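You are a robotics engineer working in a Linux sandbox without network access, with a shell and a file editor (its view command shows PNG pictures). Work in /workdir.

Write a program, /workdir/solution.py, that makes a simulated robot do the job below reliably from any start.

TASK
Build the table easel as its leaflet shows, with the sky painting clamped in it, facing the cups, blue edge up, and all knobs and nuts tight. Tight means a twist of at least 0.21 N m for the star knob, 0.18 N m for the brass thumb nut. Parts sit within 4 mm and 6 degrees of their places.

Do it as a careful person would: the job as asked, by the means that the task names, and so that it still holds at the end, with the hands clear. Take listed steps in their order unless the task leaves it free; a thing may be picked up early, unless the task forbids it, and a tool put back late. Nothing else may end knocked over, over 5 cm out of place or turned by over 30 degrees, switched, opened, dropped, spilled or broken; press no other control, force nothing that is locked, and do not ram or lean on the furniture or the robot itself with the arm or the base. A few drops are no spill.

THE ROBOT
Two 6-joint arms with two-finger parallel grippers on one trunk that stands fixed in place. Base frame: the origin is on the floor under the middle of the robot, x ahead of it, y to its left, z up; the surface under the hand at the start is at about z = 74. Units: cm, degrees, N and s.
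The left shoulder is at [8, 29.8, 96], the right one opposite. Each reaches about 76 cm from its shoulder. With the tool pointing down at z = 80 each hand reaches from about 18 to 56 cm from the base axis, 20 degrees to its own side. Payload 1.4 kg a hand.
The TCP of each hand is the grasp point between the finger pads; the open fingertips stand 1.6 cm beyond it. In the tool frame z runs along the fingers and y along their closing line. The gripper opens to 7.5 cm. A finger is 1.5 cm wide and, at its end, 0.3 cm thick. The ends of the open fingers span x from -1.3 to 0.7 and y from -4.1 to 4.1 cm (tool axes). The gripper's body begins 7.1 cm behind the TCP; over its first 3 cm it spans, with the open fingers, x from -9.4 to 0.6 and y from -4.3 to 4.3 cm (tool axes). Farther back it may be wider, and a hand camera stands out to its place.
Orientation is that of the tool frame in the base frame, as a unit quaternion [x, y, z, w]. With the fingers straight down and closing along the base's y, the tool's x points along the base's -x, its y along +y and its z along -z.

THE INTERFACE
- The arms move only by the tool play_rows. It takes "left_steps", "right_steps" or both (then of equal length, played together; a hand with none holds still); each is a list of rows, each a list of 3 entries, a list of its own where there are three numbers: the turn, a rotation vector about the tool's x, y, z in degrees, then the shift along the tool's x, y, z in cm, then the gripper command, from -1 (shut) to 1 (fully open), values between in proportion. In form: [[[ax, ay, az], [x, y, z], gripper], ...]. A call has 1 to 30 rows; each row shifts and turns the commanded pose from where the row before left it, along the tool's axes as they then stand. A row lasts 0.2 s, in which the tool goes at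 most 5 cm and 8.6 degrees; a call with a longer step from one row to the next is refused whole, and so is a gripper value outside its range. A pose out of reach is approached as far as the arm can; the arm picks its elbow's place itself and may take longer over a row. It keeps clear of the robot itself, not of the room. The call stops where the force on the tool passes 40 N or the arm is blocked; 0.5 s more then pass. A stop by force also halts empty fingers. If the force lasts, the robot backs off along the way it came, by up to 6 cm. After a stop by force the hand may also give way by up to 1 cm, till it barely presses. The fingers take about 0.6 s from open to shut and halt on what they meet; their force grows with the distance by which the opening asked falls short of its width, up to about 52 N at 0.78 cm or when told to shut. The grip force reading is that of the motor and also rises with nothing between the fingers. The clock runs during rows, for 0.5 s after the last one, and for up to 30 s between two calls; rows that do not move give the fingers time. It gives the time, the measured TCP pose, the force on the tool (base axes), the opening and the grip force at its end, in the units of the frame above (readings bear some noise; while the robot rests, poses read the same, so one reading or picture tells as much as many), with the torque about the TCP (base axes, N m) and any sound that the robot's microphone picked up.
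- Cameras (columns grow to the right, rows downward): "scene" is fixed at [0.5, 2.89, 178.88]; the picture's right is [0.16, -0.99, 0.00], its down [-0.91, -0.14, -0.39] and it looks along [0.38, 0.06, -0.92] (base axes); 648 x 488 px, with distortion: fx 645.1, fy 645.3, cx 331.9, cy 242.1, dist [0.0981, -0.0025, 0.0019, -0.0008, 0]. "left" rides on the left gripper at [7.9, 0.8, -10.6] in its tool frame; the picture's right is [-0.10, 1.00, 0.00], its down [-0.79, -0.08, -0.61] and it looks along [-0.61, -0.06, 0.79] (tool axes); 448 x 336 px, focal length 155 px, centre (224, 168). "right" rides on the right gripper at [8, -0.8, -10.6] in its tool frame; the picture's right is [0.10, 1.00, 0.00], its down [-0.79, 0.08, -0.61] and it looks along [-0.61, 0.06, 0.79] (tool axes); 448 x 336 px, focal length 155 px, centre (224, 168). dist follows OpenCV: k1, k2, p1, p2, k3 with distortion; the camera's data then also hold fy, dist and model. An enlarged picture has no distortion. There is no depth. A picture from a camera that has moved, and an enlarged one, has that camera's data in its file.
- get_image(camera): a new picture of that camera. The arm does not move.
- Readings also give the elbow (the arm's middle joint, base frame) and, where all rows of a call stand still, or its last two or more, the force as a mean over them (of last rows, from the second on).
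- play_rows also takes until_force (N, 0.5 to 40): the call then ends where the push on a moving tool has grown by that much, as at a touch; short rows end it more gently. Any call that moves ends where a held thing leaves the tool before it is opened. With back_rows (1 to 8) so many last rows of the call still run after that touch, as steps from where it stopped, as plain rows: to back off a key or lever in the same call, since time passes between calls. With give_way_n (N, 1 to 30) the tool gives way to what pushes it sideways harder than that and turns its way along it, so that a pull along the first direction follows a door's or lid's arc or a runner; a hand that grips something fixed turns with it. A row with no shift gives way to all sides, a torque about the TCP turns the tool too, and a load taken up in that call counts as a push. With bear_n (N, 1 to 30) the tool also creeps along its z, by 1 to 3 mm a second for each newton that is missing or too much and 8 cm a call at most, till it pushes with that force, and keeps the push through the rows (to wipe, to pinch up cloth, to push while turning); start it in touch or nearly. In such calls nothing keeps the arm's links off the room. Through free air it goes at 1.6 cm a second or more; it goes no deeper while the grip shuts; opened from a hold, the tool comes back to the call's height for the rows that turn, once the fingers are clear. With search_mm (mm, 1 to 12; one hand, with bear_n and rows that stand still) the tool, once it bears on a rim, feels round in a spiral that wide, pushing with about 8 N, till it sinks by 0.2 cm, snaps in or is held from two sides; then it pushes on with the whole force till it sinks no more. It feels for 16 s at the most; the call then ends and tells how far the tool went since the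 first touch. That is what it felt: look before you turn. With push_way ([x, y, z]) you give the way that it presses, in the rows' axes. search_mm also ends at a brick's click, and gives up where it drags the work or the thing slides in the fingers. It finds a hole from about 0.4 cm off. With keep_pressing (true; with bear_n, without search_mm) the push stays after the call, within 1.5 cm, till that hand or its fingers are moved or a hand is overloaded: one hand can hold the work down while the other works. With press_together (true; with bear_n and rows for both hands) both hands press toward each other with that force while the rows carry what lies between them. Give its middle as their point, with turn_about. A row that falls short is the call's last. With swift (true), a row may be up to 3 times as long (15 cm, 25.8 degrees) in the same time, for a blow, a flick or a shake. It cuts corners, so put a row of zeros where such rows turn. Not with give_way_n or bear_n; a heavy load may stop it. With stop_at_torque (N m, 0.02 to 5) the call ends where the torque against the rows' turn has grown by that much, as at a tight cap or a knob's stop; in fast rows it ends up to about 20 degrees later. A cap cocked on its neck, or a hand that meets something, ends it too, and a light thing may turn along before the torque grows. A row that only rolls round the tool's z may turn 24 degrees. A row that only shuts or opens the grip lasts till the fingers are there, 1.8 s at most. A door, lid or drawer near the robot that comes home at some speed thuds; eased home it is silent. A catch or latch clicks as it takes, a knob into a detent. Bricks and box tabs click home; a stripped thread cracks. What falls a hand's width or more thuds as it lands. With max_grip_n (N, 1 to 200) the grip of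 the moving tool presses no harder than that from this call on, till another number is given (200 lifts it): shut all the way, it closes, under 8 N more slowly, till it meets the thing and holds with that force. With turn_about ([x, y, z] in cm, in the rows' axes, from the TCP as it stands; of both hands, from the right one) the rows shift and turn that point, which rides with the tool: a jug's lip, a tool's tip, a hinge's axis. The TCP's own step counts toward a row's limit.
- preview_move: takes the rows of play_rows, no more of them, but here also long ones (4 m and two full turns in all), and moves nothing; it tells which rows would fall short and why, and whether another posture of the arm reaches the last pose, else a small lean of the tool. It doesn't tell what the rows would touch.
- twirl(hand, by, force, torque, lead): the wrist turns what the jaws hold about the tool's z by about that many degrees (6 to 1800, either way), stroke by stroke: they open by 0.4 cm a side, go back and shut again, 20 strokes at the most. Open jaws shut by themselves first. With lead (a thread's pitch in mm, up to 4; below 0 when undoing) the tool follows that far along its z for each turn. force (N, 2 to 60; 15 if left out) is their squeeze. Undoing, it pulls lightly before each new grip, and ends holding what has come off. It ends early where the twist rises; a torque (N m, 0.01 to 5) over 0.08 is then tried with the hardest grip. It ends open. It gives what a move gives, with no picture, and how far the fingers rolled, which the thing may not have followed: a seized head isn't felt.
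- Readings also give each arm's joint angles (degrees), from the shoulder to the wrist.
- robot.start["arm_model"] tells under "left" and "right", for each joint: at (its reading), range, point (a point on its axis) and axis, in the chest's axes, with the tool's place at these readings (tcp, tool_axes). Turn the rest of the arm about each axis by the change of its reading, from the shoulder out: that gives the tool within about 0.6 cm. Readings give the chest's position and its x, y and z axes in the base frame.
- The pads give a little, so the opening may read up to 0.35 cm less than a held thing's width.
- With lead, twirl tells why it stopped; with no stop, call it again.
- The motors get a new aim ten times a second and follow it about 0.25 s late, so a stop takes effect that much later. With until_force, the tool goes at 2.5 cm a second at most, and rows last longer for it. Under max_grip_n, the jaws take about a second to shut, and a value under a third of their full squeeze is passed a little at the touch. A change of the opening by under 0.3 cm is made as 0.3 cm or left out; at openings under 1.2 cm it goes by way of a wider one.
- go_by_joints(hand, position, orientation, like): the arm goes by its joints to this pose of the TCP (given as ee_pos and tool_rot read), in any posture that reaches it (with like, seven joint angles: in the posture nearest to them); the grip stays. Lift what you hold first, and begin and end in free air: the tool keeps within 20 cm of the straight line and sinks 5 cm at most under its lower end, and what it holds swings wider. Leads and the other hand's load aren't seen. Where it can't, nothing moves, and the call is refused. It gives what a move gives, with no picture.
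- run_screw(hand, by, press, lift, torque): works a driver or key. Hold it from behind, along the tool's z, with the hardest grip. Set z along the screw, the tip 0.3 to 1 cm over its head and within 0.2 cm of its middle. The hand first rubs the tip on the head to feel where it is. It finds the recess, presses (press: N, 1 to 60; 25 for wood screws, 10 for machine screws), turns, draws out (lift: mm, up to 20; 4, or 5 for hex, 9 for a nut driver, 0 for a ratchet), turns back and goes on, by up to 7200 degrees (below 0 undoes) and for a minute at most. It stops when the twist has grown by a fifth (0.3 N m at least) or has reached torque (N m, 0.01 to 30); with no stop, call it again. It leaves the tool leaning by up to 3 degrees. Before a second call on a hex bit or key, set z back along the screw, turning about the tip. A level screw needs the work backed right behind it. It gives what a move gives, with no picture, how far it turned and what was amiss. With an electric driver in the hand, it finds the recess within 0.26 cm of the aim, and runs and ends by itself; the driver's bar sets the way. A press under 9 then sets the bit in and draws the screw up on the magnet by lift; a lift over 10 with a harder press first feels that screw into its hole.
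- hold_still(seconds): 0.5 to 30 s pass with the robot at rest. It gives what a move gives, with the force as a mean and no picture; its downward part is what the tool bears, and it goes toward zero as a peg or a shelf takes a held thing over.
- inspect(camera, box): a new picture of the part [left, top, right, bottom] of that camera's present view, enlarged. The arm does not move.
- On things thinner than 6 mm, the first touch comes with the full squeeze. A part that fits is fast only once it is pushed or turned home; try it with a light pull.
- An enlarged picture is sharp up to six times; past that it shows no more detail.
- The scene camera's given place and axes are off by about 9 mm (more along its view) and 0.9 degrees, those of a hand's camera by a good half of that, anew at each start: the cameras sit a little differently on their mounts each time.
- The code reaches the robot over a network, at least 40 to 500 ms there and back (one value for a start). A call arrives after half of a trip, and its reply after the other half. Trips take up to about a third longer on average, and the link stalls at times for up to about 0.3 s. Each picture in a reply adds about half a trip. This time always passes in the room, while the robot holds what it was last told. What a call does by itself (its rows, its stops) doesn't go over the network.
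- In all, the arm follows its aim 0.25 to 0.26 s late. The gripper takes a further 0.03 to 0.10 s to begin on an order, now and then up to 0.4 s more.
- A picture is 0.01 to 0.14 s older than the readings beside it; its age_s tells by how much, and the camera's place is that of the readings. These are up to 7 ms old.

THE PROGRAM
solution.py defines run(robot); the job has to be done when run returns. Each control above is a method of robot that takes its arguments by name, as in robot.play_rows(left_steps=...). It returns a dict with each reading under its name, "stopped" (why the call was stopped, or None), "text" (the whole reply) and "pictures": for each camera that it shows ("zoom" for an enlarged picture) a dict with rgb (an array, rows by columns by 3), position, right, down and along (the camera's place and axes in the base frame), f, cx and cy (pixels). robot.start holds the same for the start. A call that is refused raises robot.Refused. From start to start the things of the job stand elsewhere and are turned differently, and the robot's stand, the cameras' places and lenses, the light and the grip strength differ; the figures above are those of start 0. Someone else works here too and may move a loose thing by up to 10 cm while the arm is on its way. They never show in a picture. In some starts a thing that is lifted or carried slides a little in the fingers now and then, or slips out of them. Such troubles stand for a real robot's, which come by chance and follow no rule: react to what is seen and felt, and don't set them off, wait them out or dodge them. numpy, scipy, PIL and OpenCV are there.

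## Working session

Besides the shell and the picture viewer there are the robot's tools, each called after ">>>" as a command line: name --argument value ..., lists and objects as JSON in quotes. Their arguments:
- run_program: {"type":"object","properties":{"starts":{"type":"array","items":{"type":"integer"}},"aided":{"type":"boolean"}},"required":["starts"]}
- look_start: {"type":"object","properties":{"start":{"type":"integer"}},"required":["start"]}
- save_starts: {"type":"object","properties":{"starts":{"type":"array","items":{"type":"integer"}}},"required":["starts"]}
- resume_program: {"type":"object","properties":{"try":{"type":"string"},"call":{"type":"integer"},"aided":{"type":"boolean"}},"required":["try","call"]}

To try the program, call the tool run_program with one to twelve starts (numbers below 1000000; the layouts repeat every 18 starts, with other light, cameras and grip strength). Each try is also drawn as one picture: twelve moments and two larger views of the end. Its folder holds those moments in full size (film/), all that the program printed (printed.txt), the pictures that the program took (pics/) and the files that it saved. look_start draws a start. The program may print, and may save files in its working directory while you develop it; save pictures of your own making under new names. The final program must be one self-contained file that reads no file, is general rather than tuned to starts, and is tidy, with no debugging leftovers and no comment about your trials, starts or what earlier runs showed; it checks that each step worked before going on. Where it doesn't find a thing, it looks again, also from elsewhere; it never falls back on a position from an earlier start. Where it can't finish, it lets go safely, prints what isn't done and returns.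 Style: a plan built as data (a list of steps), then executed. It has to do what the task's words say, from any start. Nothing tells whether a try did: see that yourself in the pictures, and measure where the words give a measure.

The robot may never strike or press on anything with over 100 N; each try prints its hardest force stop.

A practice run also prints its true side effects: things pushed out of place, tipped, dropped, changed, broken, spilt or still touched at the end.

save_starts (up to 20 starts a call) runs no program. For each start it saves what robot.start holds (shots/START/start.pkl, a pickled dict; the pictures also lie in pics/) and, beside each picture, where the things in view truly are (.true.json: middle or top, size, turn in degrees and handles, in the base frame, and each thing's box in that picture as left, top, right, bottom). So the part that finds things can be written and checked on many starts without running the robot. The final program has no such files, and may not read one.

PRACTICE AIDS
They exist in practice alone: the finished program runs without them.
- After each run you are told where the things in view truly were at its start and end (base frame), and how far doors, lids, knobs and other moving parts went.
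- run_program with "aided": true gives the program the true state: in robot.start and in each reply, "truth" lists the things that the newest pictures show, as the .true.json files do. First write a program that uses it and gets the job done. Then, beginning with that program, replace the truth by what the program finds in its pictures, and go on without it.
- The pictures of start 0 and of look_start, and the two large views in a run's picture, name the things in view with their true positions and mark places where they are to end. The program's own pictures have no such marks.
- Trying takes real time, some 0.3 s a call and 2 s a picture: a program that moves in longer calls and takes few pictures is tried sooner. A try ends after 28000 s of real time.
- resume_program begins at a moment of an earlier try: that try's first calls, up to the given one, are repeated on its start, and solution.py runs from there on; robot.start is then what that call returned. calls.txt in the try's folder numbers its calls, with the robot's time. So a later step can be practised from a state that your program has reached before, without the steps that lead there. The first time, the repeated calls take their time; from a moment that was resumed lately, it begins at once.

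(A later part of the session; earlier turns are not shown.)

>>> run_program --starts '[201,199,200,202,203,204,208,209]' --aided true

```text
start 201: the program ran to its end; ended at 3194 s after 1522 calls; force stops 0; side effects: none; picture: runs/046_start201/film.png
truly, at the start (base frame, cm): easel base middle [43.8, 15.0, 77.5], turned -90.0 degrees; foot beam middle [29.7, 14.6, 75.8], turned 91.0 degrees; easel upright middle [36.9, 31.7, 74.9], turned -95.0 degrees; ledge peg middle [58.3, 33.9, 76.4], turned 149.0 degrees; dipper cup middle [36.8, -21.5, 75.7], turned -90.0 degrees; easel upright middle [39.2, 37.0, 74.9], turned -88.0 degrees; ledge peg middle [59.3, 9.6, 76.4], turned 129.0 degrees; dipper cup middle [43.2, -25.8, 75.7], turned 169.0 degrees; canvas ledge middle [47.9, 44.6, 76.0], turned -5.0 degrees; sky painting middle [54.5, -11.1, 81.3], turned -95.0 degrees; top clamp middle [45.6, -8.4, 75.1], turned -93.0 degrees; head rail middle [27.2, -7.5, 74.6], turned -101.0 degrees; star knob middle [38.3, -12.4, 74.7], turned 127.0 degrees; brass thumb nut middle [34.6, -1.3, 74.7], turned 0.0 degrees; star knob middle [72.3, -5.6, 74.7], turned 130.0 degrees; brass thumb nut middle [72.3, 2.1, 74.7], turned -176.0 degrees
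truly, at the end (base frame, cm): easel base middle [38.8, 13.9, 77.5], turned -59.0 degrees; foot beam middle [42.0, 15.8, 77.8], turned 121.0 degrees; easel upright middle [39.3, 20.1, 89.1], turned -59.0 degrees; dipper cup middle [36.8, -21.5, 75.7], turned -90.0 degrees; easel upright middle [44.5, 11.5, 89.1], turned -59.0 degrees; dipper cup middle [43.2, -25.8, 75.7], turned 169.0 degrees; canvas ledge middle [41.0, 15.2, 83.8], turned -59.0 degrees; sky painting middle [40.1, 14.7, 90.5], turned -59.0 degrees; top clamp middle [41.0, 15.2, 97.5], turned -59.0 degrees; head rail middle [41.7, 15.8, 100.4], turned -59.0 degrees; star knob middle [37.0, 24.4, 80.3], turned -167.0 degrees; brass thumb nut middle [33.7, 9.9, 76.7], turned 105.0 degrees; brass thumb nut middle [39.2, 20.0, 101.7], turned 44.0 degrees; long stretcher bar middle [27.5, -64.0, 75.7], turned 90.0 degrees
truly, parts that move: light switch rocker turns from -7 (shut) to 7 (open) degrees: 7 at the start, 7 to 7 on the way, 7 at the end
Stopped, because the fingers did not close on the nut. Not done: tighten right nut; mount left cup; mount right cup.

start 199: the program ran to its end; ended at 2422 s after 1203 calls; force stops 0; side effects: none; picture: runs/046_start199/film.png
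truly, at the start (base frame, cm): easel base middle [38.9, 10.4, 77.5], turned 95.0 degrees; foot beam middle [53.0, 10.1, 75.8], turned -95.0 degrees; easel upright middle [45.9, 27.5, 74.9], turned -94.0 degrees; ledge peg middle [48.1, 47.4, 76.4], turned -57.0 degrees; dipper cup middle [33.6, -24.5, 75.7], turned 63.0 degrees; easel upright middle [42.9, 33.0, 74.9], turned -95.0 degrees; ledge peg middle [68.9, 24.3, 76.4], turned -44.0 degrees; dipper cup middle [44.4, -29.4, 75.7], turned 17.0 degrees; canvas ledge middle [42.7, 39.8, 76.0], turned -2.0 degrees; sky painting middle [60.8, -15.9, 81.3], turned -89.0 degrees; top clamp middle [46.4, -13.8, 75.1], turned -102.0 degrees; head rail middle [32.1, -11.3, 74.6], turned -95.0 degrees; star knob middle [55.0, -23.3, 74.7], turned -78.0 degrees; brass thumb nut middle [59.7, 33.0, 74.7], turned 20.0 degrees; star knob middle [55.9, -7.7, 74.7], turned 21.0 degrees; brass thumb nut middle [62.3, 4.0, 74.7], turned 58.0 degrees
truly, at the end (base frame, cm): easel base middle [42.4, -1.8, 77.5], turned -61.0 degrees; foot beam middle [45.6, -0.1, 77.8], turned 119.0 degrees; dipper cup middle [42.3, -9.8, 76.7], turned 135.0 degrees; easel upright middle [43.1, 4.2, 89.1], turned -61.0 degrees; dipper cup middle [35.5, 2.4, 76.7], turned 60.0 degrees; canvas ledge middle [44.6, -0.6, 83.8], turned -61.0 degrees; sky painting middle [43.7, -1.3, 90.5], turned -61.0 degrees; top clamp middle [44.6, -0.6, 97.5], turned -61.0 degrees; head rail middle [45.4, -0.2, 100.4], turned -61.0 degrees; star knob middle [40.8, 8.7, 80.3], turned 138.0 degrees; brass thumb nut middle [43.0, 4.2, 101.7], turned -30.0 degrees; brass thumb nut middle [47.8, -4.5, 101.7], turned 23.0 degrees; long stretcher bar middle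 [32.5, -69.0, 75.7], turned 90.0 degrees
The easel is built.

start 200: the program ran to its end; ended at 2864 s after 1643 calls; force stops 0; side effects: none; picture: runs/046_start200/film.png
truly, at the start (base frame, cm): easel base middle [44.5, 22.2, 77.5], turned -91.0 degrees; foot beam middle [26.3, 21.4, 75.8], turned -94.0 degrees; easel upright middle [40.3, 38.5, 74.9], turned -94.0 degrees; ledge peg middle [57.5, 7.1, 76.4], turned 39.0 degrees; dipper cup middle [25.8, -13.2, 75.7], turned 82.0 degrees; easel upright middle [41.9, 44.4, 74.9], turned -90.0 degrees; ledge peg middle [51.3, 2.8, 76.4], turned -161.0 degrees; dipper cup middle [35.4, -10.2, 75.7], turned -131.0 degrees; canvas ledge middle [37.3, 52.0, 76.0], turned -9.0 degrees; sky painting middle [53.1, -9.9, 81.3], turned -89.0 degrees; top clamp middle [43.2, -2.8, 75.1], turned -89.0 degrees; head rail middle [27.4, 0.0, 74.6], turned -103.0 degrees; star knob middle [33.9, -0.5, 74.7], turned -124.0 degrees; brass thumb nut middle [33.7, 9.2, 74.7], turned 99.0 degrees; star knob middle [64.1, 9.0, 74.7], turned -125.0 degrees; brass thumb nut middle [55.6, 17.4, 74.7], turned -173.0 degrees
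truly, at the end (base frame, cm): easel base middle [38.2, 21.8, 77.5], turned -50.0 degrees; foot beam middle [40.9, 24.2, 77.8], turned -50.0 degrees; easel upright middle [44.1, 20.3, 89.1], turned -50.0 degrees; ledge peg middle [37.1, 27.5, 81.2], turned -36.0 degrees; dipper cup middle [39.6, 13.8, 76.7], turned -163.0 degrees; easel upright middle [37.6, 28.0, 89.1], turned -50.0 degrees; ledge peg middle [43.5, 19.8, 81.2], turned 132.0 degrees; dipper cup middle [30.6, 24.7, 76.7], turned -123.0 degrees; canvas ledge middle [40.0, 23.4, 83.8], turned -50.0 degrees; sky painting middle [39.3, 22.7, 90.5], turned -50.0 degrees; top clamp middle [40.0, 23.4, 97.5], turned -50.0 degrees; head rail middle [40.7, 24.1, 100.4], turned -50.0 degrees; star knob middle [34.6, 31.8, 80.3], turned -129.0 degrees; brass thumb nut middle [37.5, 27.9, 101.7], turned 121.0 degrees; star knob middle [47.5, 16.5, 80.3], turned -146.0 degrees; brass thumb nut middle [44.0, 20.2, 101.7], turned -144.0 degrees
The easel is built.

start 202: the program ran to its end; ended at 2626 s after 1169 calls; force stops 0; side effects: none; picture: runs/046_start202/film.png
truly, at the start (base frame, cm): easel base middle [39.1, 7.6, 77.5], turned -91.0 degrees; foot beam middle [21.8, 4.6, 75.8], turned -89.0 degrees; easel upright middle [34.6, 23.4, 74.9], turned -90.0 degrees; ledge peg middle [58.9, 28.8, 76.4], turned 20.0 degrees; dipper cup middle [24.5, -35.3, 75.7], turned 3.0 degrees; easel upright middle [38.5, 29.0, 74.9], turned -98.0 degrees; ledge peg middle [27.2, 15.0, 76.4], turned -2.0 degrees; dipper cup middle [44.6, -25.1, 75.7], turned -1.0 degrees; canvas ledge middle [36.7, 38.2, 76.0], turned 11.0 degrees; sky painting middle [54.4, -23.8, 81.3], turned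 -59.0 degrees; top clamp middle [37.9, -12.8, 75.1], turned -1.0 degrees; head rail middle [28.8, 2.9, 74.6], turned 88.0 degrees; star knob middle [36.2, -35.1, 74.7], turned 32.0 degrees; brass thumb nut middle [49.0, -8.9, 74.7], turned -91.0 degrees; star knob middle [55.4, -0.7, 74.7], turned 16.0 degrees; brass thumb nut middle [55.7, 21.9, 74.7], turned 21.0 degrees
truly, at the end (base frame, cm): easel base middle [40.4, 10.0, 77.5], turned -70.0 degrees; foot beam middle [43.9, 11.2, 77.8], turned -70.0 degrees; dipper cup middle [39.2, 2.1, 76.7], turned 114.0 degrees; easel upright middle [45.5, 6.4, 89.1], turned -70.0 degrees; ledge peg middle [44.8, 6.2, 81.2], turned 110.0 degrees; dipper cup middle [34.3, 15.2, 76.7], turned 34.0 degrees; canvas ledge middle [42.8, 10.7, 83.8], turned -70.0 degrees; sky painting middle [41.9, 10.2, 90.5], turned -70.0 degrees; top clamp middle [42.8, 10.8, 97.5], turned -70.0 degrees; head rail middle [43.7, 11.1, 100.4], turned 109.0 degrees; star knob middle [40.5, 20.7, 80.3], turned 147.0 degrees; brass thumb nut middle [42.0, 15.8, 101.7], turned -105.0 degrees; star knob middle [47.4, 1.9, 80.3], turned 21.0 degrees; brass thumb nut middle [45.4, 6.4, 101.7], turned 8.0 degrees; long stretcher bar middle [22.5, -74.0, 75.7], turned 90.0 degrees; short stretcher bar middle [30.5, -48.5, 75.7], turned -90.0 degrees
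The easel is built.

start 203: the program ran to its end; ended at 2618 s after 1283 calls; force stops 0; side effects: none; picture: runs/046_start203/film.png
truly, at the start (base frame, cm): easel base middle [44.0, 7.3, 77.5], turned -89.0 degrees; foot beam middle [27.0, 7.3, 75.8], turned -86.0 degrees; easel upright middle [40.5, 23.1, 74.9], turned -93.0 degrees; ledge peg middle [32.8, -5.8, 76.4], turned 152.0 degrees; dipper cup middle [35.6, -23.8, 75.7], turned 94.0 degrees; easel upright middle [44.5, 29.6, 74.9], turned -87.0 degrees; ledge peg middle [46.3, -8.7, 76.4], turned -103.0 degrees; dipper cup middle [34.3, -31.2, 75.7], turned 142.0 degrees; canvas ledge middle [37.3, 38.4, 76.0], turned 0.0 degrees; sky painting middle [54.8, -19.5, 81.3], turned -85.0 degrees; top clamp middle [45.2, -20.3, 75.1], turned -84.0 degrees; head rail middle [27.4, -18.7, 74.6], turned -111.0 degrees; star knob middle [36.7, -13.1, 74.7], turned 113.0 degrees; brass thumb nut middle [62.3, 27.6, 74.7], turned -163.0 degrees; star knob middle [62.6, -28.9, 74.7], turned -21.0 degrees; brass thumb nut middle [60.4, -10.5, 74.7], turned 147.0 degrees
truly, at the end (base frame, cm): easel base middle [43.2, 13.2, 77.5], turned -35.0 degrees; foot beam middle [45.3, 16.3, 77.8], turned -35.0 degrees; easel upright middle [41.2, 19.1, 89.1], turned -35.0 degrees; dipper cup middle [35.2, 14.0, 76.7], turned -166.0 degrees; easel upright middle [49.3, 13.3, 89.1], turned -35.0 degrees; dipper cup middle [46.6, 5.9, 76.7], turned -104.0 degrees; canvas ledge middle [44.6, 15.3, 83.8], turned -35.0 degrees; sky painting middle [44.0, 14.5, 90.5], turned -35.0 degrees; top clamp middle [44.6, 15.3, 97.5], turned -35.0 degrees; head rail middle [45.2, 16.1, 100.4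], turned -35.0 degrees; star knob middle [37.2, 22.0, 80.3], turned -174.0 degrees; brass thumb nut middle [41.1, 19.0, 101.7], turned 153.0 degrees; star knob middle [53.5, 10.4, 80.3], turned 39.0 degrees; brass thumb nut middle [49.3, 13.2, 101.7], turned 137.0 degrees; long stretcher bar middle [27.5, -74.0, 75.7], turned 90.0 degrees; short stretcher bar middle [35.5, -48.5, 75.7], turned -90.0 degrees
The easel is built.

start 204: the program ran to its end; ended at 2612 s after 1349 calls; force stops 0; side effects: easel cup1 is still touched; picture: runs/046_start204/film.png
truly, at the start (base frame, cm): easel base middle [39.9, 11.4, 77.5], turned -89.0 degrees; foot beam middle [22.5, 9.7, 75.8], turned -88.0 degrees; easel upright middle [37.3, 28.6, 74.9], turned -91.0 degrees; ledge peg middle [25.4, 24.9, 76.4], turned -160.0 degrees; dipper cup middle [29.6, -8.6, 75.7], turned 128.0 degrees; easel upright middle [36.6, 34.1, 74.9], turned -91.0 degrees; ledge peg middle [62.1, 13.6, 76.4], turned -77.0 degrees; dipper cup middle [39.2, -26.2, 75.7], turned 37.0 degrees; canvas ledge middle [42.9, 40.7, 76.0], turned -176.0 degrees; sky painting middle [46.4, -17.2, 81.3], turned -87.0 degrees; top clamp middle [59.1, -4.1, 75.1], turned -88.0 degrees; head rail middle [23.2, -12.5, 74.6], turned -95.0 degrees; star knob middle [51.5, 3.2, 74.7], turned 88.0 degrees; brass thumb nut middle [57.4, 14.1, 74.7], turned -124.0 degrees; star knob middle [28.6, 1.7, 74.7], turned -105.0 degrees; brass thumb nut middle [36.6, -16.6, 74.7], turned 77.0 degrees
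truly, at the end (base frame, cm): easel base middle [36.4, 7.7, 77.5], turned -70.0 degrees; foot beam middle [39.9, 9.1, 77.8], turned -70.0 degrees; easel upright middle [41.5, 4.4, 89.1], turned -70.0 degrees; dipper cup middle [30.3, 12.9, 76.7], turned 82.0 degrees; easel upright middle [38.1, 13.7, 89.1], turned -70.0 degrees; ledge peg middle [37.4, 13.5, 81.2], turned 108.0 degrees; dipper cup middle [8.8, 61.6, 107.6], turned -176.0 degrees; canvas ledge middle [38.8, 8.7, 83.8], turned -70.0 degrees; sky painting middle [37.7, 8.5, 90.5], turned -70.0 degrees; top clamp middle [38.8, 8.7, 97.5], turned -70.0 degrees; head rail middle [39.7, 9.1, 100.4], turned -70.0 degrees; brass thumb nut middle [37.9, 13.7, 101.7], turned -156.0 degrees; star knob middle [36.4, 18.4, 80.3], turned -166.0 degrees; brass thumb nut middle [41.4, 4.3, 101.7], turned 65.0 degrees; long stretcher bar middle [22.5, -69.0, 75.7], turned 90.0 degrees; short stretcher bar middle [30.5, -43.5, 75.7], turned -90.0 degrees
Stopped, because no hand can bring the cup to its seat. Not done: mount right cup.

start 208: the program ran to its end; ended at 2095 s after 1128 calls; force stops 0; side effects: none; picture: runs/046_start208/film.png
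truly, at the start (base frame, cm): easel base middle [38.5, 2.8, 77.5], turned 92.0 degrees; foot beam middle [22.7, 5.9, 75.8], turned -100.0 degrees; easel upright middle [38.3, 22.1, 74.9], turned -84.0 degrees; ledge peg middle [37.3, 42.3, 76.4], turned 22.0 degrees; dipper cup middle [25.3, -28.6, 75.7], turned -157.0 degrees; easel upright middle [36.3, 27.9, 74.9], turned -89.0 degrees; ledge peg middle [57.6, 12.7, 76.4], turned -80.0 degrees; dipper cup middle [35.1, -32.1, 75.7], turned -5.0 degrees; canvas ledge middle [30.5, 35.3, 76.0], turned 2.0 degrees; sky painting middle [52.5, -23.7, 81.3], turned -53.0 degrees; top clamp middle [38.9, -19.8, 75.1], turned -76.0 degrees; head rail middle [23.1, -16.4, 74.6], turned -97.0 degrees; star knob middle [29.2, -14.5, 74.7], turned -88.0 degrees; brass thumb nut middle [50.2, -5.3, 74.7], turned -151.0 degrees; star knob middle [52.6, 0.5, 74.7], turned -137.0 degrees; brass thumb nut middle [55.8, 24.4, 74.7], turned 86.0 degrees
truly, at the end (base frame, cm): easel base middle [37.9, 3.9, 77.5], turned -61.0 degrees; foot beam middle [41.2, 5.8, 77.8], turned 120.0 degrees; easel upright middle [38.6, 10.1, 89.1], turned -60.0 degrees; ledge peg middle [43.0, 1.1, 81.2], turned -61.0 degrees; dipper cup middle [38.0, -4.2, 76.7], turned -50.0 degrees; easel upright middle [43.6, 1.4, 89.1], turned -60.0 degrees; ledge peg middle [38.0, 9.8, 81.2], turned 119.0 degrees; dipper cup middle [31.1, 8.1, 76.7], turned 99.0 degrees; canvas ledge middle [40.2, 5.2, 83.8], turned -60.0 degrees; sky painting middle [39.3, 4.6, 90.5], turned -60.0 degrees; top clamp middle [40.1, 5.2, 97.5], turned -60.0 degrees; head rail middle [40.9, 5.7, 100.4], turned -61.0 degrees; star knob middle [36.3, 14.4, 80.3], turned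 137.0 degrees; brass thumb nut middle [43.5, 1.4, 101.7], turned -153.0 degrees; star knob middle [46.1, -3.0, 80.3], turned 75.0 degrees; brass thumb nut middle [38.5, 10.0, 101.7], turned 37.0 degrees
truly, parts that move: light switch rocker turns from -7 (shut) to 7 (open) degrees: 7 at the start, 7 to 7 on the way, 7 at the end
The easel is built.

start 209: the program ran to its end; ended at 2452 s after 1350 calls; force stops 0; side effects: none; picture: runs/046_start209/film.png
truly, at the start (base frame, cm): easel base middle [30.1, 7.1, 77.5], turned -88.0 degrees; foot beam middle [18.1, 13.2, 75.8], turned -88.0 degrees; easel upright middle [30.6, 28.0, 74.9], turned -90.0 degrees; ledge peg middle [44.3, 10.9, 76.4], turned 152.0 degrees; dipper cup middle [29.1, -30.4, 75.7], turned 78.0 degrees; easel upright middle [34.4, 35.2, 74.9], turned -90.0 degrees; ledge peg middle [53.9, 12.7, 76.4], turned -56.0 degrees; dipper cup middle [18.8, -25.9, 75.7], turned 119.0 degrees; canvas ledge middle [29.7, 43.2, 76.0], turned -167.0 degrees; sky painting middle [47.8, -16.6, 81.3], turned -75.0 degrees; top clamp middle [35.9, -17.3, 75.1], turned -81.0 degrees; head rail middle [18.4, -11.8, 74.6], turned -96.0 degrees; star knob middle [50.8, 2.1, 74.7], turned 147.0 degrees; brass thumb nut middle [54.0, 22.0, 74.7], turned 130.0 degrees; star knob middle [42.1, 4.4, 74.7], turned -112.0 degrees; brass thumb nut middle [23.9, -13.7, 74.7], turned -141.0 degrees
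truly, at the end (base frame, cm): easel base middle [39.7, 6.6, 77.5], turned -43.0 degrees; foot beam middle [42.2, 9.3, 77.8], turned -43.0 degrees; easel upright middle [45.8, 5.8, 89.1], turned -43.0 degrees; ledge peg middle [45.3, 5.3, 81.2], turned 124.0 degrees; dipper cup middle [42.1, -1.1, 76.7], turned -175.0 degrees; easel upright middle [38.5, 12.6, 89.1], turned -43.0 degrees; ledge peg middle [38.0, 12.1, 81.2], turned 150.0 degrees; dipper cup middle [31.9, 8.5, 76.7], turned 105.0 degrees; canvas ledge middle [41.4, 8.4, 83.8], turned -43.0 degrees; sky painting middle [40.9, 7.5, 90.5], turned -43.0 degrees; top clamp middle [41.4, 8.4, 97.5], turned -43.0 degrees; head rail middle [42.1, 9.1, 100.4], turned 136.0 degrees; star knob middle [49.6, 2.5, 80.3], turned 146.0 degrees; brass thumb nut middle [45.7, 5.8, 101.7], turned 99.0 degrees; star knob middle [35.0, 16.1, 80.3], turned -92.0 degrees; brass thumb nut middle [38.4, 12.5, 101.7], turned -100.0 degrees
The easel is built.
```

```bash
cd /workdir; for d in runs/046_start*; do echo == $d; grep -v study $d/log.txt | grep -E "TROUBLE| again |snug| touch |END|shift" | cut -c1-150; done
```

```text
== runs/046_start199
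 750 #355 shift clamp left 7 [54.  9. 74.] [  0.   0. -75.]
 803 #372 shift base right 1 [42. -2. 74.] [  0.   0. -60.]
1236 #587 shift ledge left 6 [48. 42. 74.] [  0.   0. -15.]
2422 #1203 END cpu 225 real 3225
== runs/046_start200
 643 #327 TROUBLE tighten the base is not where it was 
 651 #336 again base 1.0 [48.53 24.03 74.  ] [  -0.    -0.  -113.1] [46.23 23.91 74.  ] [  -0.    -0.  -100.5]
 680 #354 shift base left 0 [38. 22. 74.] [  0.   0. -50.]
1156 #583 TROUBLE mount the ledge is not where it was 
1160 #592 again ledge 1.08 [36.61 52.44 74.  ] [  0.    0.  -11.6] [37.13 52.29 74.  ] [ 0.   0.  -8.9]
1375 #710 touch painting right [40.28 18.18 92.34] [-67.1  87.4  10.1] [[0.7, 0.6, -0.0]]
1406 #722 snug 0.1 [([38.1, 21.8, 77.5], -50.0, 0), ([40.1, 23.5, 97.5], -50.0, 0)]
1499 #772 TROUBLE mount the nut is not where it was 
1506 #781 again nut 0.63 [34.14  8.55 74.  ] [ 0.  0. -0.] [33.65  9.28 74.  ] [0. 0. 0.]
1513 #783 again nut 0.83 [34.21  8.59 74.  ] [ 0.  0. -0.] [33.65  9.28 74.  ] [0. 0. 0.]
2082 #1152 TROUBLE mount the nut does not go in 
2404 #1384 TROUBLE mount the nut does not go in 
2864 #1643 END cpu 377 real 4042
== runs/046_start201
 404 #185 shift painting right 8 [27.  9. 74.] [  -0.   -0. -120.]
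 542 #239 TROUBLE mount the rail is not where it was 
 549 #248 again rail 0.91 [27.69 -7.54 74.  ] [ 0.   0.  78.1] [26.8  -7.46 74.  ] [ 0.   0.  78.4]
 829 #382 shift painting left 0 [30. 48. 74.] [ 0.  0. 30.]
 900 #400 shift base left 0 [38. 14. 74.] [  0.   0. -60.]
1026 #459 again nut 0.94 [73.09 -4.87 74.  ] [ 0.  0. -0.] [73.44 -4.66 74.  ] [0. 0. 0.]
1114 #501 again nut 0.89 [65.43  2.79 74.  ] [ 0.  0. -0.] [65.28  2.72 74.  ] [ 0.  0. -0.]
1114 #501 shift clamp left 8 [ 42. -12.  74.] [  0.   0. -60.]
1161 #520 shift nut left 2 [54. 12. 74.] [  0.   0. -75.]
1436 #652 TROUBLE mount the fingers did not close on the peg 
1583 #727 TROUBLE mount the peg is not where it was 
1594 #737 again peg 0.78 [58.53 10.26 74.7 ] [-85.7 -32.3  32.3] [58.38 10.04 74.  ] [0. 0. 0.]
1604 #739 again peg 0.77 [58.53 10.26 74.7 ] [-85.8 -32.2  32.2] [58.38 10.04 74.  ] [0. 0. 0.]
1613 #741 again peg 0.77 [58.52 10.26 74.7 ] [-85.8 -32.2  32.2] [58.38 10.04 74.  ] [0. 0. 0.]
1619 #743 again peg 0.77 [58.53 10.26 74.7 ] [-85.8 -32.2  32.2] [58.38 10.04 74.  ] [0. 0. 0.]
1634 #747 again peg 0.78 [58.52 10.26 74.7 ] [-85.8 -32.2  32.2] [58.38 10.04 74.  ] [0. 0. 0.]
1641 #749 again peg 0.76 [58.53 10.26 74.7 ] [-85.8 -32.2  32.2] [58.38 10.04 74.  ] [0. 0. 0.]
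1646 #751 again peg 0.72 [58.51 10.25 74.7 ] [-85.8 -31.9  31.9] [58.38 10.04 74.  ] [0. 0. 0.]
1653 #753 again peg 0.73 [58.51 10.25 74.7 ] [-85.8 -31.9  31.9] [58.38 10.04 74.  ] [0. 0. 0.]
1660 #755 again peg 0.73 [58.51 10.25 74.7 ] [-85.8 -31.9  31.9] [58.38 10.04 74.  ] [0. 0. 0.]
1669 #762 again peg 0.8 [58.52 10.24 74.7 ] [-85.9 -31.8  31.8] [58.38 10.04 74.  ] [0. 0. 0.]
1669 #762 shift nut left 3 [51. 30. 74.] [  0.   0. -30.]
1745 #792 shift peg left 10 [50.7 -3.  74.7] [-69.3 -69.3  69.3]
1833 #835 TROUBLE mount there is no free way for the left arm 
1880 #854 shift peg left -1 [53.7 -3.  74.7] [-69.3 -69.3  69.3]
1916 #865 TROUBLE mount no hand can bring the peg to its seat 
1916 #865 TROUBLE mount no hand can bring the peg to its seat 
1916 #865 TROUBLE mount no hand can bring the peg to its seat 
2107 #936 shift ledge left 6 [48. 45. 74.] [ 0.  0. 45.]
2965 #1401 TROUBLE tighten the fingers did not close on the nut 
2983 #1412 TROUBLE tighten the fingers did not close on the nut 
3061 #1448 TROUBLE tighten the fingers did not close on the nut 
3073 #1457 TROUBLE tighten the fingers did not close on the nut 
3094 #1469 TROUBLE tighten the fingers did not close on the nut 
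3163 #1502 TROUBLE tighten the fingers did not close on the nut 
3175 #1511 TROUBLE tighten the fingers did not close on the nut 
3186 #1520 TROUBLE tighten the fingers did not close on the nut 
3194 #1522 END cpu 409 real 3899
== runs/046_start202
 855 #360 shift upright left 2 [24.  11.8 74.9] [  -0.  -127.3  127.3]
 949 #385 shift base left 0 [40. 10. 74.] [  0.   0. -70.]
1411 #597 shift ledge left 6 [45. 36. 74.] [  0.   0. -30.]
2626 #1169 END cpu 249 real 3323
== runs/046_start203
 440 #200 shift painting left 13 [27. -3. 74.] [  -0.   -0. -105.]
 744 #347 shift upright left 3 [27.2 45.  74.9] [-69.3  69.3 -69.3]
 821 #367 shift base left 1 [40. 12. 74.] [  0.   0. -50.]
1202 #572 shift painting left 0 [27.  0. 74.] [  0.   0. -60.]
1366 #646 shift ledge left 6 [48. 39. 74.] [  0.   0. -15.]
1636 #780 touch painting right [45.5  10.27 92.08] [-42.9 103.5  30. ] [[0.5, 0.7, -0.0]]
1672 #793 snug 0.33 [([43.1, 13.2, 77.5], -35.0, 0), ([44.7, 15.4, 97.5], -35.0, 0)]
1696 #799 TROUBLE mount the rail is not where it was 
1708 #809 again rail 1.02 [ 27.08 -18.49  74.  ] [ 0.   0.  69.1] [ 27.12 -18.37  74.  ] [ 0.   0.  69.3]
2076 #994 shift nut right 1 [57. -3. 74.] [ 0.  0. 30.]
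2090 #1000 TROUBLE mount the nut is not where it was 
2100 #1010 again nut 0.58 [55.79 -7.14 74.  ] [ 0.  0. -0.] [ 60.23 -10.26  74.  ] [ 0.  0. -0.]
2110 #1012 again nut 0.59 [55.79 -7.14 74.  ] [ 0.  0. -0.] [ 60.23 -10.26  74.  ] [ 0.  0. -0.]
2116 #1014 again nut 0.67 [55.79 -7.14 74.  ] [0. 0. 0.] [ 60.23 -10.26  74.  ] [ 0.  0. -0.]
2121 #1016 again nut 0.67 [55.79 -7.14 74.  ] [0. 0. 0.] [ 60.23 -10.26  74.  ] [ 0.  0. -0.]
2133 #1019 again nut 0.69 [55.79 -7.15 74.  ] [0. 0. 0.] [ 60.23 -10.26  74.  ] [ 0.  0. -0.]
2138 #1021 again nut 0.69 [55.79 -7.15 74.  ] [ 0.  0. -0.] [ 60.23 -10.26  74.  ] [ 0.  0. -0.]
2142 #1023 again nut 0.71 [55.79 -7.15 74.  ] [ 0.  0. -0.] [ 60.23 -10.26  74.  ] [ 0.  0. -0.]
2147 #1025 again nut 0.71 [55.79 -7.14 74.  ] [ 0.  0. -0.] [ 60.23 -10.26  74.  ] [ 0.  0. -0.]
2152 #1027 again nut 0.76 [55.79 -7.15 74.  ] [ 0.  0. -0.] [ 60.23 -10.26  74.  ] [ 0.  0. -0.]
2160 #1034 again nut 0.76 [55.79 -7.15 74.  ] [ 0.  0. -0.] [ 60.23 -10.26  74.  ] [ 0.  0. -0.]
2618 #1283 END cpu 315 real 3405
== runs/046_start204
 664 #321 touch clamp right [61.89 -3.88 77.34] [-104.5  104.5  -11.3] [[-0.0, 0.0, 0.0], [-4.5, 0.0, 0.0]]
 708 #344 again clamp 1.07 [55.73 -4.09 74.  ] [  0.    0.  -89.7] [55.12 -4.09 74.  ] [  0.   0. -88.]
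 708 #344 shift base left 0 [36.  8. 74.] [  0.   0. -70.]
 775 #362 shift peg left 1 [21.  6. 74.] [ 0.  0. 30.]
 832 #391 shift ledge left 12 [54. 39. 74.] [  0.   0. -60.]
1204 #592 touch peg right [37.05  2.96 81.49] [-42.2 101.8 -10.1] [[0.4, 0.2, -0.0]]
1240 #608 snug 0.11 [([36.3, 7.8, 77.5], -69.0, 0), ([40.8, 4.3, 81.2], 102.0, 91), ([21.2, 5.7, 76.4], 88.0, 0)]
2490 #1300 TROUBLE mount the left hand falls short 
2490 #1300 TROUBLE mount no hand can bring the cup to its seat 
2528 #1304 TROUBLE mount the left arm was held up on its way 
2528 #1304 TROUBLE mount no hand can bring the cup to its seat 
2528 #1304 TROUBLE mount no hand can bring the cup to its seat 
2556 #1319 TROUBLE mount no hand can bring the cup to its seat 
2556 #1319 TROUBLE mount no hand can bring the cup to its seat 
2556 #1319 TROUBLE mount no hand can bring the cup to its seat 
2556 #1319 TROUBLE stand_clear there is no place to put the cup down 
2556 #1319 TROUBLE stand_clear there is no place to put the cup down 
2587 #1334 TROUBLE stand_clear there is no place to put the cup down 
2587 #1334 TROUBLE stand_clear there is no place to put the cup down 
2587 #1334 TROUBLE stand_clear there is no place to put the cup down 
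2612 #1349 TROUBLE stand_clear there is no place to put the cup down 
2612 #1349 TROUBLE stand_clear there is no place to put the cup down 
2612 #1349 TROUBLE stand_clear there is no place to put the cup down 
2612 #1349 END cpu 309 real 3573
== runs/046_start208
 614 #308 shift nut right 0 [54. -9. 74.] [ 0.  0. 30.]
 688 #335 shift base right 0 [38.  4. 74.] [  0.   0. -60.]
1048 #528 shift ledge left 6 [48. 39. 74.] [  0.   0. -15.]
2095 #1128 END cpu 246 real 2792
== runs/046_start209
 634 #326 touch rail right [ 17.15 -11.1   76.07] [ 110.2 -110.2  -63.9] [[0.0, -0.0, 0.0], [4.3, -1.2, 0.0]]
 671 #346 again rail 0.84 [ 21.64 -12.66  74.  ] [ 0.   0.  84.1] [ 22.04 -12.78  74.  ] [ 0.   0.  83.6]
 671 #346 shift peg left 3 [27. -9. 74.] [0. 0. 0.]
 748 #374 shift peg left 0 [ 30. -18.  74.] [ 0.  0. 45.]
 791 #397 shift base left 0 [38.  6. 74.] [  0.   0. -50.]
 828 #415 shift cup right 5 [ 45. -30.  74.] [  0.   0. -60.]
 983 #494 TROUBLE mount the upright is not where it was 
 988 #503 again upright 1.18 [20.88 35.4  74.9 ] [-69.2  69.4 -69.4] [21.06 35.34 74.9 ] [-69.2  69.4 -69.4]
1253 #660 shift ledge left 14 [48. 36. 74.] [  0.   0. -60.]
1556 #831 shift rail right 17 [27. -9. 74.] [  0.   0. -60.]
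2452 #1350 END cpu 302 real 3280
```

```bash
cd /workdir; n=$(grep -n "STEP 20" runs/046_start201/log.txt | cut -d: -f1); tail -n +$n runs/046_start201/log.txt | grep -v study | cut -c1-210 | head -90
```

```text
2738 #1254 STEP 20 mount right nut cpu 362 real 3243
2738 #1254 choose nut 0.6 left 1
2739 #1255   play l 1  [ 38.38  18.47 107.03] F [-1.8, 3.2, -2.0] M [0.02, -0.03, -0.03] gap 3.86 
2745 #1256   play l 26  [34.17 -1.52 80.87] F [0.3, -0.8, 2.0] M [0.05, 0.04, 0.05] gap 3.86 
2749 #1259   play l 14  [34.18 -1.57 77.91] F [0.9, -2.0, -2.7] M [0.02, 0.0, 0.04] gap 3.86 
2749 #1261 align [0.01 0.03 0.09] [-0.4  0.3 -0.2]
2754 #1262   play l 14  [34.13 -1.59 76.5 ] F [1.5, -1.5, -0.8] M [0.0, -0.02, 0.01] gap 3.86 
2755 #1263   play l 1 {'max_grip_n': 200} [34.1  -1.48 76.43] F [-0.5, 1.2, 0.2] M [-0.04, -0.02, -0.01] gap 2.41 
2757 #1264   play l 7  [33.99 -1.32 80.79] F [0.1, -0.1, -2.7] M [-0.02, -0.02, 0.01] gap 2.41 
2757 #1266 lifted [0.01 0.01 0.1 ] [ 0.2 -1.2  0. ]
2764 #1267   play l 25  [ 43.65  11.6  106.35] F [0.0, 0.4, 1.5] M [0.09, 0.02, 0.0] gap 2.41 
2764 #1270 seek upright 0.6451612903225806 0.6451612903225806
2764 #1270 seen 3.13 [-0.16  0.09  3.13] [-0.3 -0.3  0.1] [38.43 13.97 74.  ] [  0.    0.  -59.7]
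2769 #1271   play l 10  [ 43.63  11.53 105.68] F [3.2, -1.8, 2.3] M [0.02, 0.04, -0.01] gap 2.41 
2769 #1274 seek upright 0.648936170212766 0.648936170212766
2769 #1274 seen 2.4 [-0.16 -0.02  2.4 ] [-0.2  0.2 -0.2] [38.43 13.99 74.  ] [  0.    0.  -59.8]
2769 #1274 align [ 0.18 -0.    0.03] [0.3 0.2 0.1]
2774 #1275   play l 10  [ 43.63  11.44 105.03] F [3.7, -0.7, 1.9] M [0.01, -0.02, 0.0] gap 2.41 
2776 #1276   play l 10  [ 43.57  11.6  104.85] F [2.9, -0.5, 1.6] M [0.06, 0.01, 0.05] gap 2.41 
2779 #1277   play l 10  [ 43.51  11.57 105.05] F [2.7, -1.7, 1.7] M [0.0, 0.06, -0.02] gap 2.41 
2779 #1280 seek upright 0.5268817204301075 0.7157894736842105
2779 #1280 seen 1.76 [ 0.2  -0.21  1.76] [-0.2  0.   0.3] [38.41 14.   74.  ] [  0.    0.  -59.7]
2779 #1280 align [-0.24 -0.21  0.05] [-0.   0.  -0.4]
2784 #1281   play l 10  [ 43.56  11.77 105.17] F [0.1, -0.6, 0.9] M [-0.04, 0.01, 0.0] gap 2.41 
2787 #1282   play l 10  [ 43.43  11.85 104.97] F [0.5, -0.3, 1.8] M [0.0, 0.03, 0.02] gap 2.41 
2787 #1285 seek upright 0.38461538461538464 0.38461538461538464
2787 #1285 seen 1.73 [-0.02  0.1   1.73] [ 0.3 -0.1  0.1] [38.41 13.97 74.  ] [  0.    0.  -59.8]
2787 #1285 align [-0.04  0.09 -0.05] [-0.3 -0.1  0. ]
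2792 #1286   play l 10  [ 43.4   11.81 104.88] F [-3.5, 1.0, -1.8] M [-0.01, -0.02, 0.0] gap 2.41 
2795 #1287   play l 12  [ 43.7   11.61 104.39] F [0.8, 0.7, 6.6] M [0.0, 0.0, -0.01] gap 2.41 
2795 #1287 entry [-0.17 -0.11] 0.5999999999999985 1.123895779895122 [0.38 0.02 1.12] [ 0.4 -1.7  0.3]
2795 #1290 seek upright 0.4166666666666667 0.4166666666666667
2795 #1290 seen 1.17 [ 0.26 -0.04  1.17] [ 0.4 -1.9  0.3] [38.41 13.97 74.  ] [  0.    0.  -59.7]
2799 #1291   play l 5  [ 43.58  11.64 105.01] F [-3.3, 2.1, -4.0] M [0.02, -0.03, 0.03] gap 2.41 
2802 #1292   play l 10  [ 43.47  11.8  104.98] F [0.5, -0.7, 0.6] M [-0.01, 0.02, 0.03] gap 2.41 
2802 #1295 seek upright 0.36363636363636365 0.36363636363636365
2802 #1295 seen 1.75 [0.11 0.09 1.75] [-0.   0.1 -0.3] [38.38 13.96 74.  ] [  0.    0.  -59.7]
2802 #1295 align [-0.16  0.09  0.01] [0.2 0.1 0.2]
2806 #1296   play l 10  [ 43.25  11.87 104.72] F [-3.0, 1.3, -3.0] M [0.03, -0.04, -0.03] gap 2.41 
2809 #1297   play l 10  [ 43.22  11.72 104.78] F [-2.8, 1.6, -3.2] M [0.07, -0.06, -0.01] gap 2.41 
2812 #1298   play l 10  [ 43.35  11.72 105.03] F [3.0, -2.4, 1.6] M [0.01, 0.04, 0.05] gap 2.41 
2812 #1301 seek upright 0.38461538461538464 0.38461538461538464
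2812 #1301 seen 1.72 [ 0.07 -0.05  1.72] [-0.1  0.  -0.1] [38.38 13.96 74.  ] [  0.    0.  -59.7]
2812 #1301 align [-0.1  -0.05  0.01] [0.2 0.  0. ]
2817 #1302   play l 10  [ 43.31  11.85 105.  ] F [0.9, -0.7, 0.1] M [0.03, -0.01, 0.03] gap 2.41 
2820 #1303   play l 12  [ 43.61  11.76 104.44] F [-2.6, 1.7, -0.4] M [-0.05, -0.05, -0.06] gap 2.41 
2820 #1303 entry [-0.25 -0.17] 0.5999999999999985 1.1108561945923867 [0.3  0.11 1.11] [ 0.5 -1.2 -0.2]
2820 #1306 seek upright 0.4444444444444444 0.4444444444444444
2820 #1306 seen 1.15 [0.32 0.06 1.15] [ 0.5 -1.3  0. ] [38.39 13.99 74.  ] [  0.    0.  -59.7]
2824 #1307   play l 5  [ 43.68  11.77 105.46] F [-4.1, 2.3, -2.4] M [0.0, -0.01, 0.03] gap 2.41 
2827 #1308   play l 10  [ 43.35  11.82 105.02] F [3.7, -2.1, 1.9] M [0.01, 0.01, -0.03] gap 2.41 
2830 #1309   play l 10  [ 43.46  11.87 105.17] F [2.2, -0.7, 1.1] M [0.0, 0.04, 0.01] gap 2.41 
2832 #1310   play l 10  [ 43.59  11.84 105.01] F [-4.3, 0.7, -3.7] M [-0.02, -0.04, -0.02] gap 2.41 
2832 #1313 seen 1.7 [0.13 0.   1.7 ] [ 0.1 -0.2 -0. ] [38.39 14.01 74.  ] [  0.    0.  -59.7]
2832 #1313 align [-0.14 -0.01  0.06] [-0.  -0.2  0. ]
2837 #1314   play l 10  [ 43.4   11.86 104.96] F [1.8, -0.2, 0.9] M [-0.03, 0.04, -0.02] gap 2.41 
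2837 #1317 seek upright 0.5 0.5
2837 #1317 seen 1.6 [-0.05 -0.    1.6 ] [ 0.1 -0.  -0.1] [38.37 13.99 74.  ] [  0.    0.  -59.7]
2837 #1317 align [ 0.06 -0.01  0.04] [-0.  -0.   0.1]
2842 #1318   play l 12  [ 43.77  11.88 104.38] F [-4.7, 1.6, 2.2] M [0.0, -0.05, 0.02] gap 2.41 
2842 #1318 entry [-0.17 -0.11] 0.5999999999999985 1.0174308489652617 [0.29 0.19 1.02] [ 0.2 -1.1  0. ]
2842 #1321 seek upright 0.4166666666666667 0.4166666666666667
2842 #1321 seen 1.13 [0.18 0.08 1.13] [ 0.2 -1.2  0.1] [38.37 14.   74.  ] [  0.    0.  -59.7]
2846 #1322   play l 5  [ 43.87  11.84 105.15] F [-3.1, 1.3, -2.7] M [-0.03, -0.02, -0.04] gap 2.41 
2849 #1323   play l 10  [ 43.58  11.84 104.97] F [-2.3, 1.2, -1.1] M [-0.01, 0.02, -0.01] gap 2.41 
2849 #1326 seen 1.65 [0.11 0.21 1.65] [-0.1  0.1 -0. ] [38.33 13.96 74.  ] [  0.    0.  -59.7]
2849 #1326 align [-0.09  0.2   0.09] [ 0.1  0.1 -0. ]
2854 #1327   play l 10  [ 43.46  11.75 104.97] F [1.3, -0.5, 1.5] M [0.01, -0.03, 0.0] gap 2.41 
2854 #1330 seek upright 0.5 0.5
2854 #1330 seen 1.62 [ 0.07 -0.07  1.62] [-0.3  0.  -0.1] [38.34 14.01 74.  ] [  0.    0.  -59.7]
2854 #1330 align [-0.05 -0.07  0.09] [ 0.3  0.  -0.1]
2858 #1331   play l 10  [ 43.27  11.87 104.87] F [3.4, -1.7, 0.9] M [0.03, 0.04, 0.0] gap 2.41 
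2861 #1332   play l 10  [ 43.42  11.87 105.11] F [3.3, -0.1, 1.8] M [0.01, 0.05, 0.01] gap 2.41 
2864 #1333   play l 12  [ 43.89  11.84 104.41] F [-3.6, 1.9, -1.2] M [0.02, -0.11, 0.0] gap 2.41 
2864 #1333 entry [-0.14 -0.21] 0.5999999999999985 1.05386631120939 [0.41 0.22 1.05] [ 0.4 -1.2  0.1]
2864 #1336 seen 1.13 [0.35 0.19 1.13] [ 0.4 -1.3  0.1] [38.35 14.01 74.  ] [  0.    0.  -59.7]
2868 #1337   play l 5  [ 44.06  11.76 105.38] F [-2.9, 1.9, -2.0] M [-0.01, -0.04, 0.06] gap 2.41 
2870 #1338   play l 10  [ 43.58  12.   104.95] F [2.4, -0.6, 0.4] M [0.0, 0.01, 0.03] gap 2.41 
2870 #1341 seek upright 0.4 0.4
2870 #1341 seen 1.58 [0.05 0.11 1.58] [0.  0.1 0.1] [38.32 13.97 74.  ] [  0.    0.  -59.7]
2870 #1341 align [-0.01  0.09  0.11] [-0.1  0.1 -0. ]
2875 #1342   play l 10  [ 43.49  11.99 105.02] F [3.9, -1.3, 2.1] M [0.03, 0.03, 0.02] gap 2.41 
2875 #1345 seek upright 0.5 0.5
2875 #1345 seen 1.64 [0.   0.07 1.64] [-0.1 -0.   0. ] [38.32 13.97 74.  ] [  0.    0.  -59.7]
2875 #1345 align [0.   0.05 0.03] [ 0.  -0.  -0.1]
2880 #1346   play l 12  [ 43.91  11.94 104.42] F [-3.1, 2.0, 0.2] M [-0.02, -0.06, 0.02] gap 2.41 
2880 #1346 entry [-0.25 -0.04] 0.5999999999999985 1.0360834721536634 [0.4  0.22 1.04] [ 0.3 -0.9  0.2]
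2880 #1349 seen 1.13 [0.43 0.09 1.13] [ 0.2 -1.   0. ] [38.35 14.03 74.  ] [  0.    0.  -59.7]
2884 #1350   play l 5  [ 44.1   11.91 105.36] F [-3.3, 1.8, -2.7] M [0.01, -0.06, -0.01] gap 2.41 
2886 #1351   play l 10  [ 43.77  11.95 105.15] F [-1.7, 1.0, -1.7] M [-0.02, -0.03, 0.01] gap 2.41 
```

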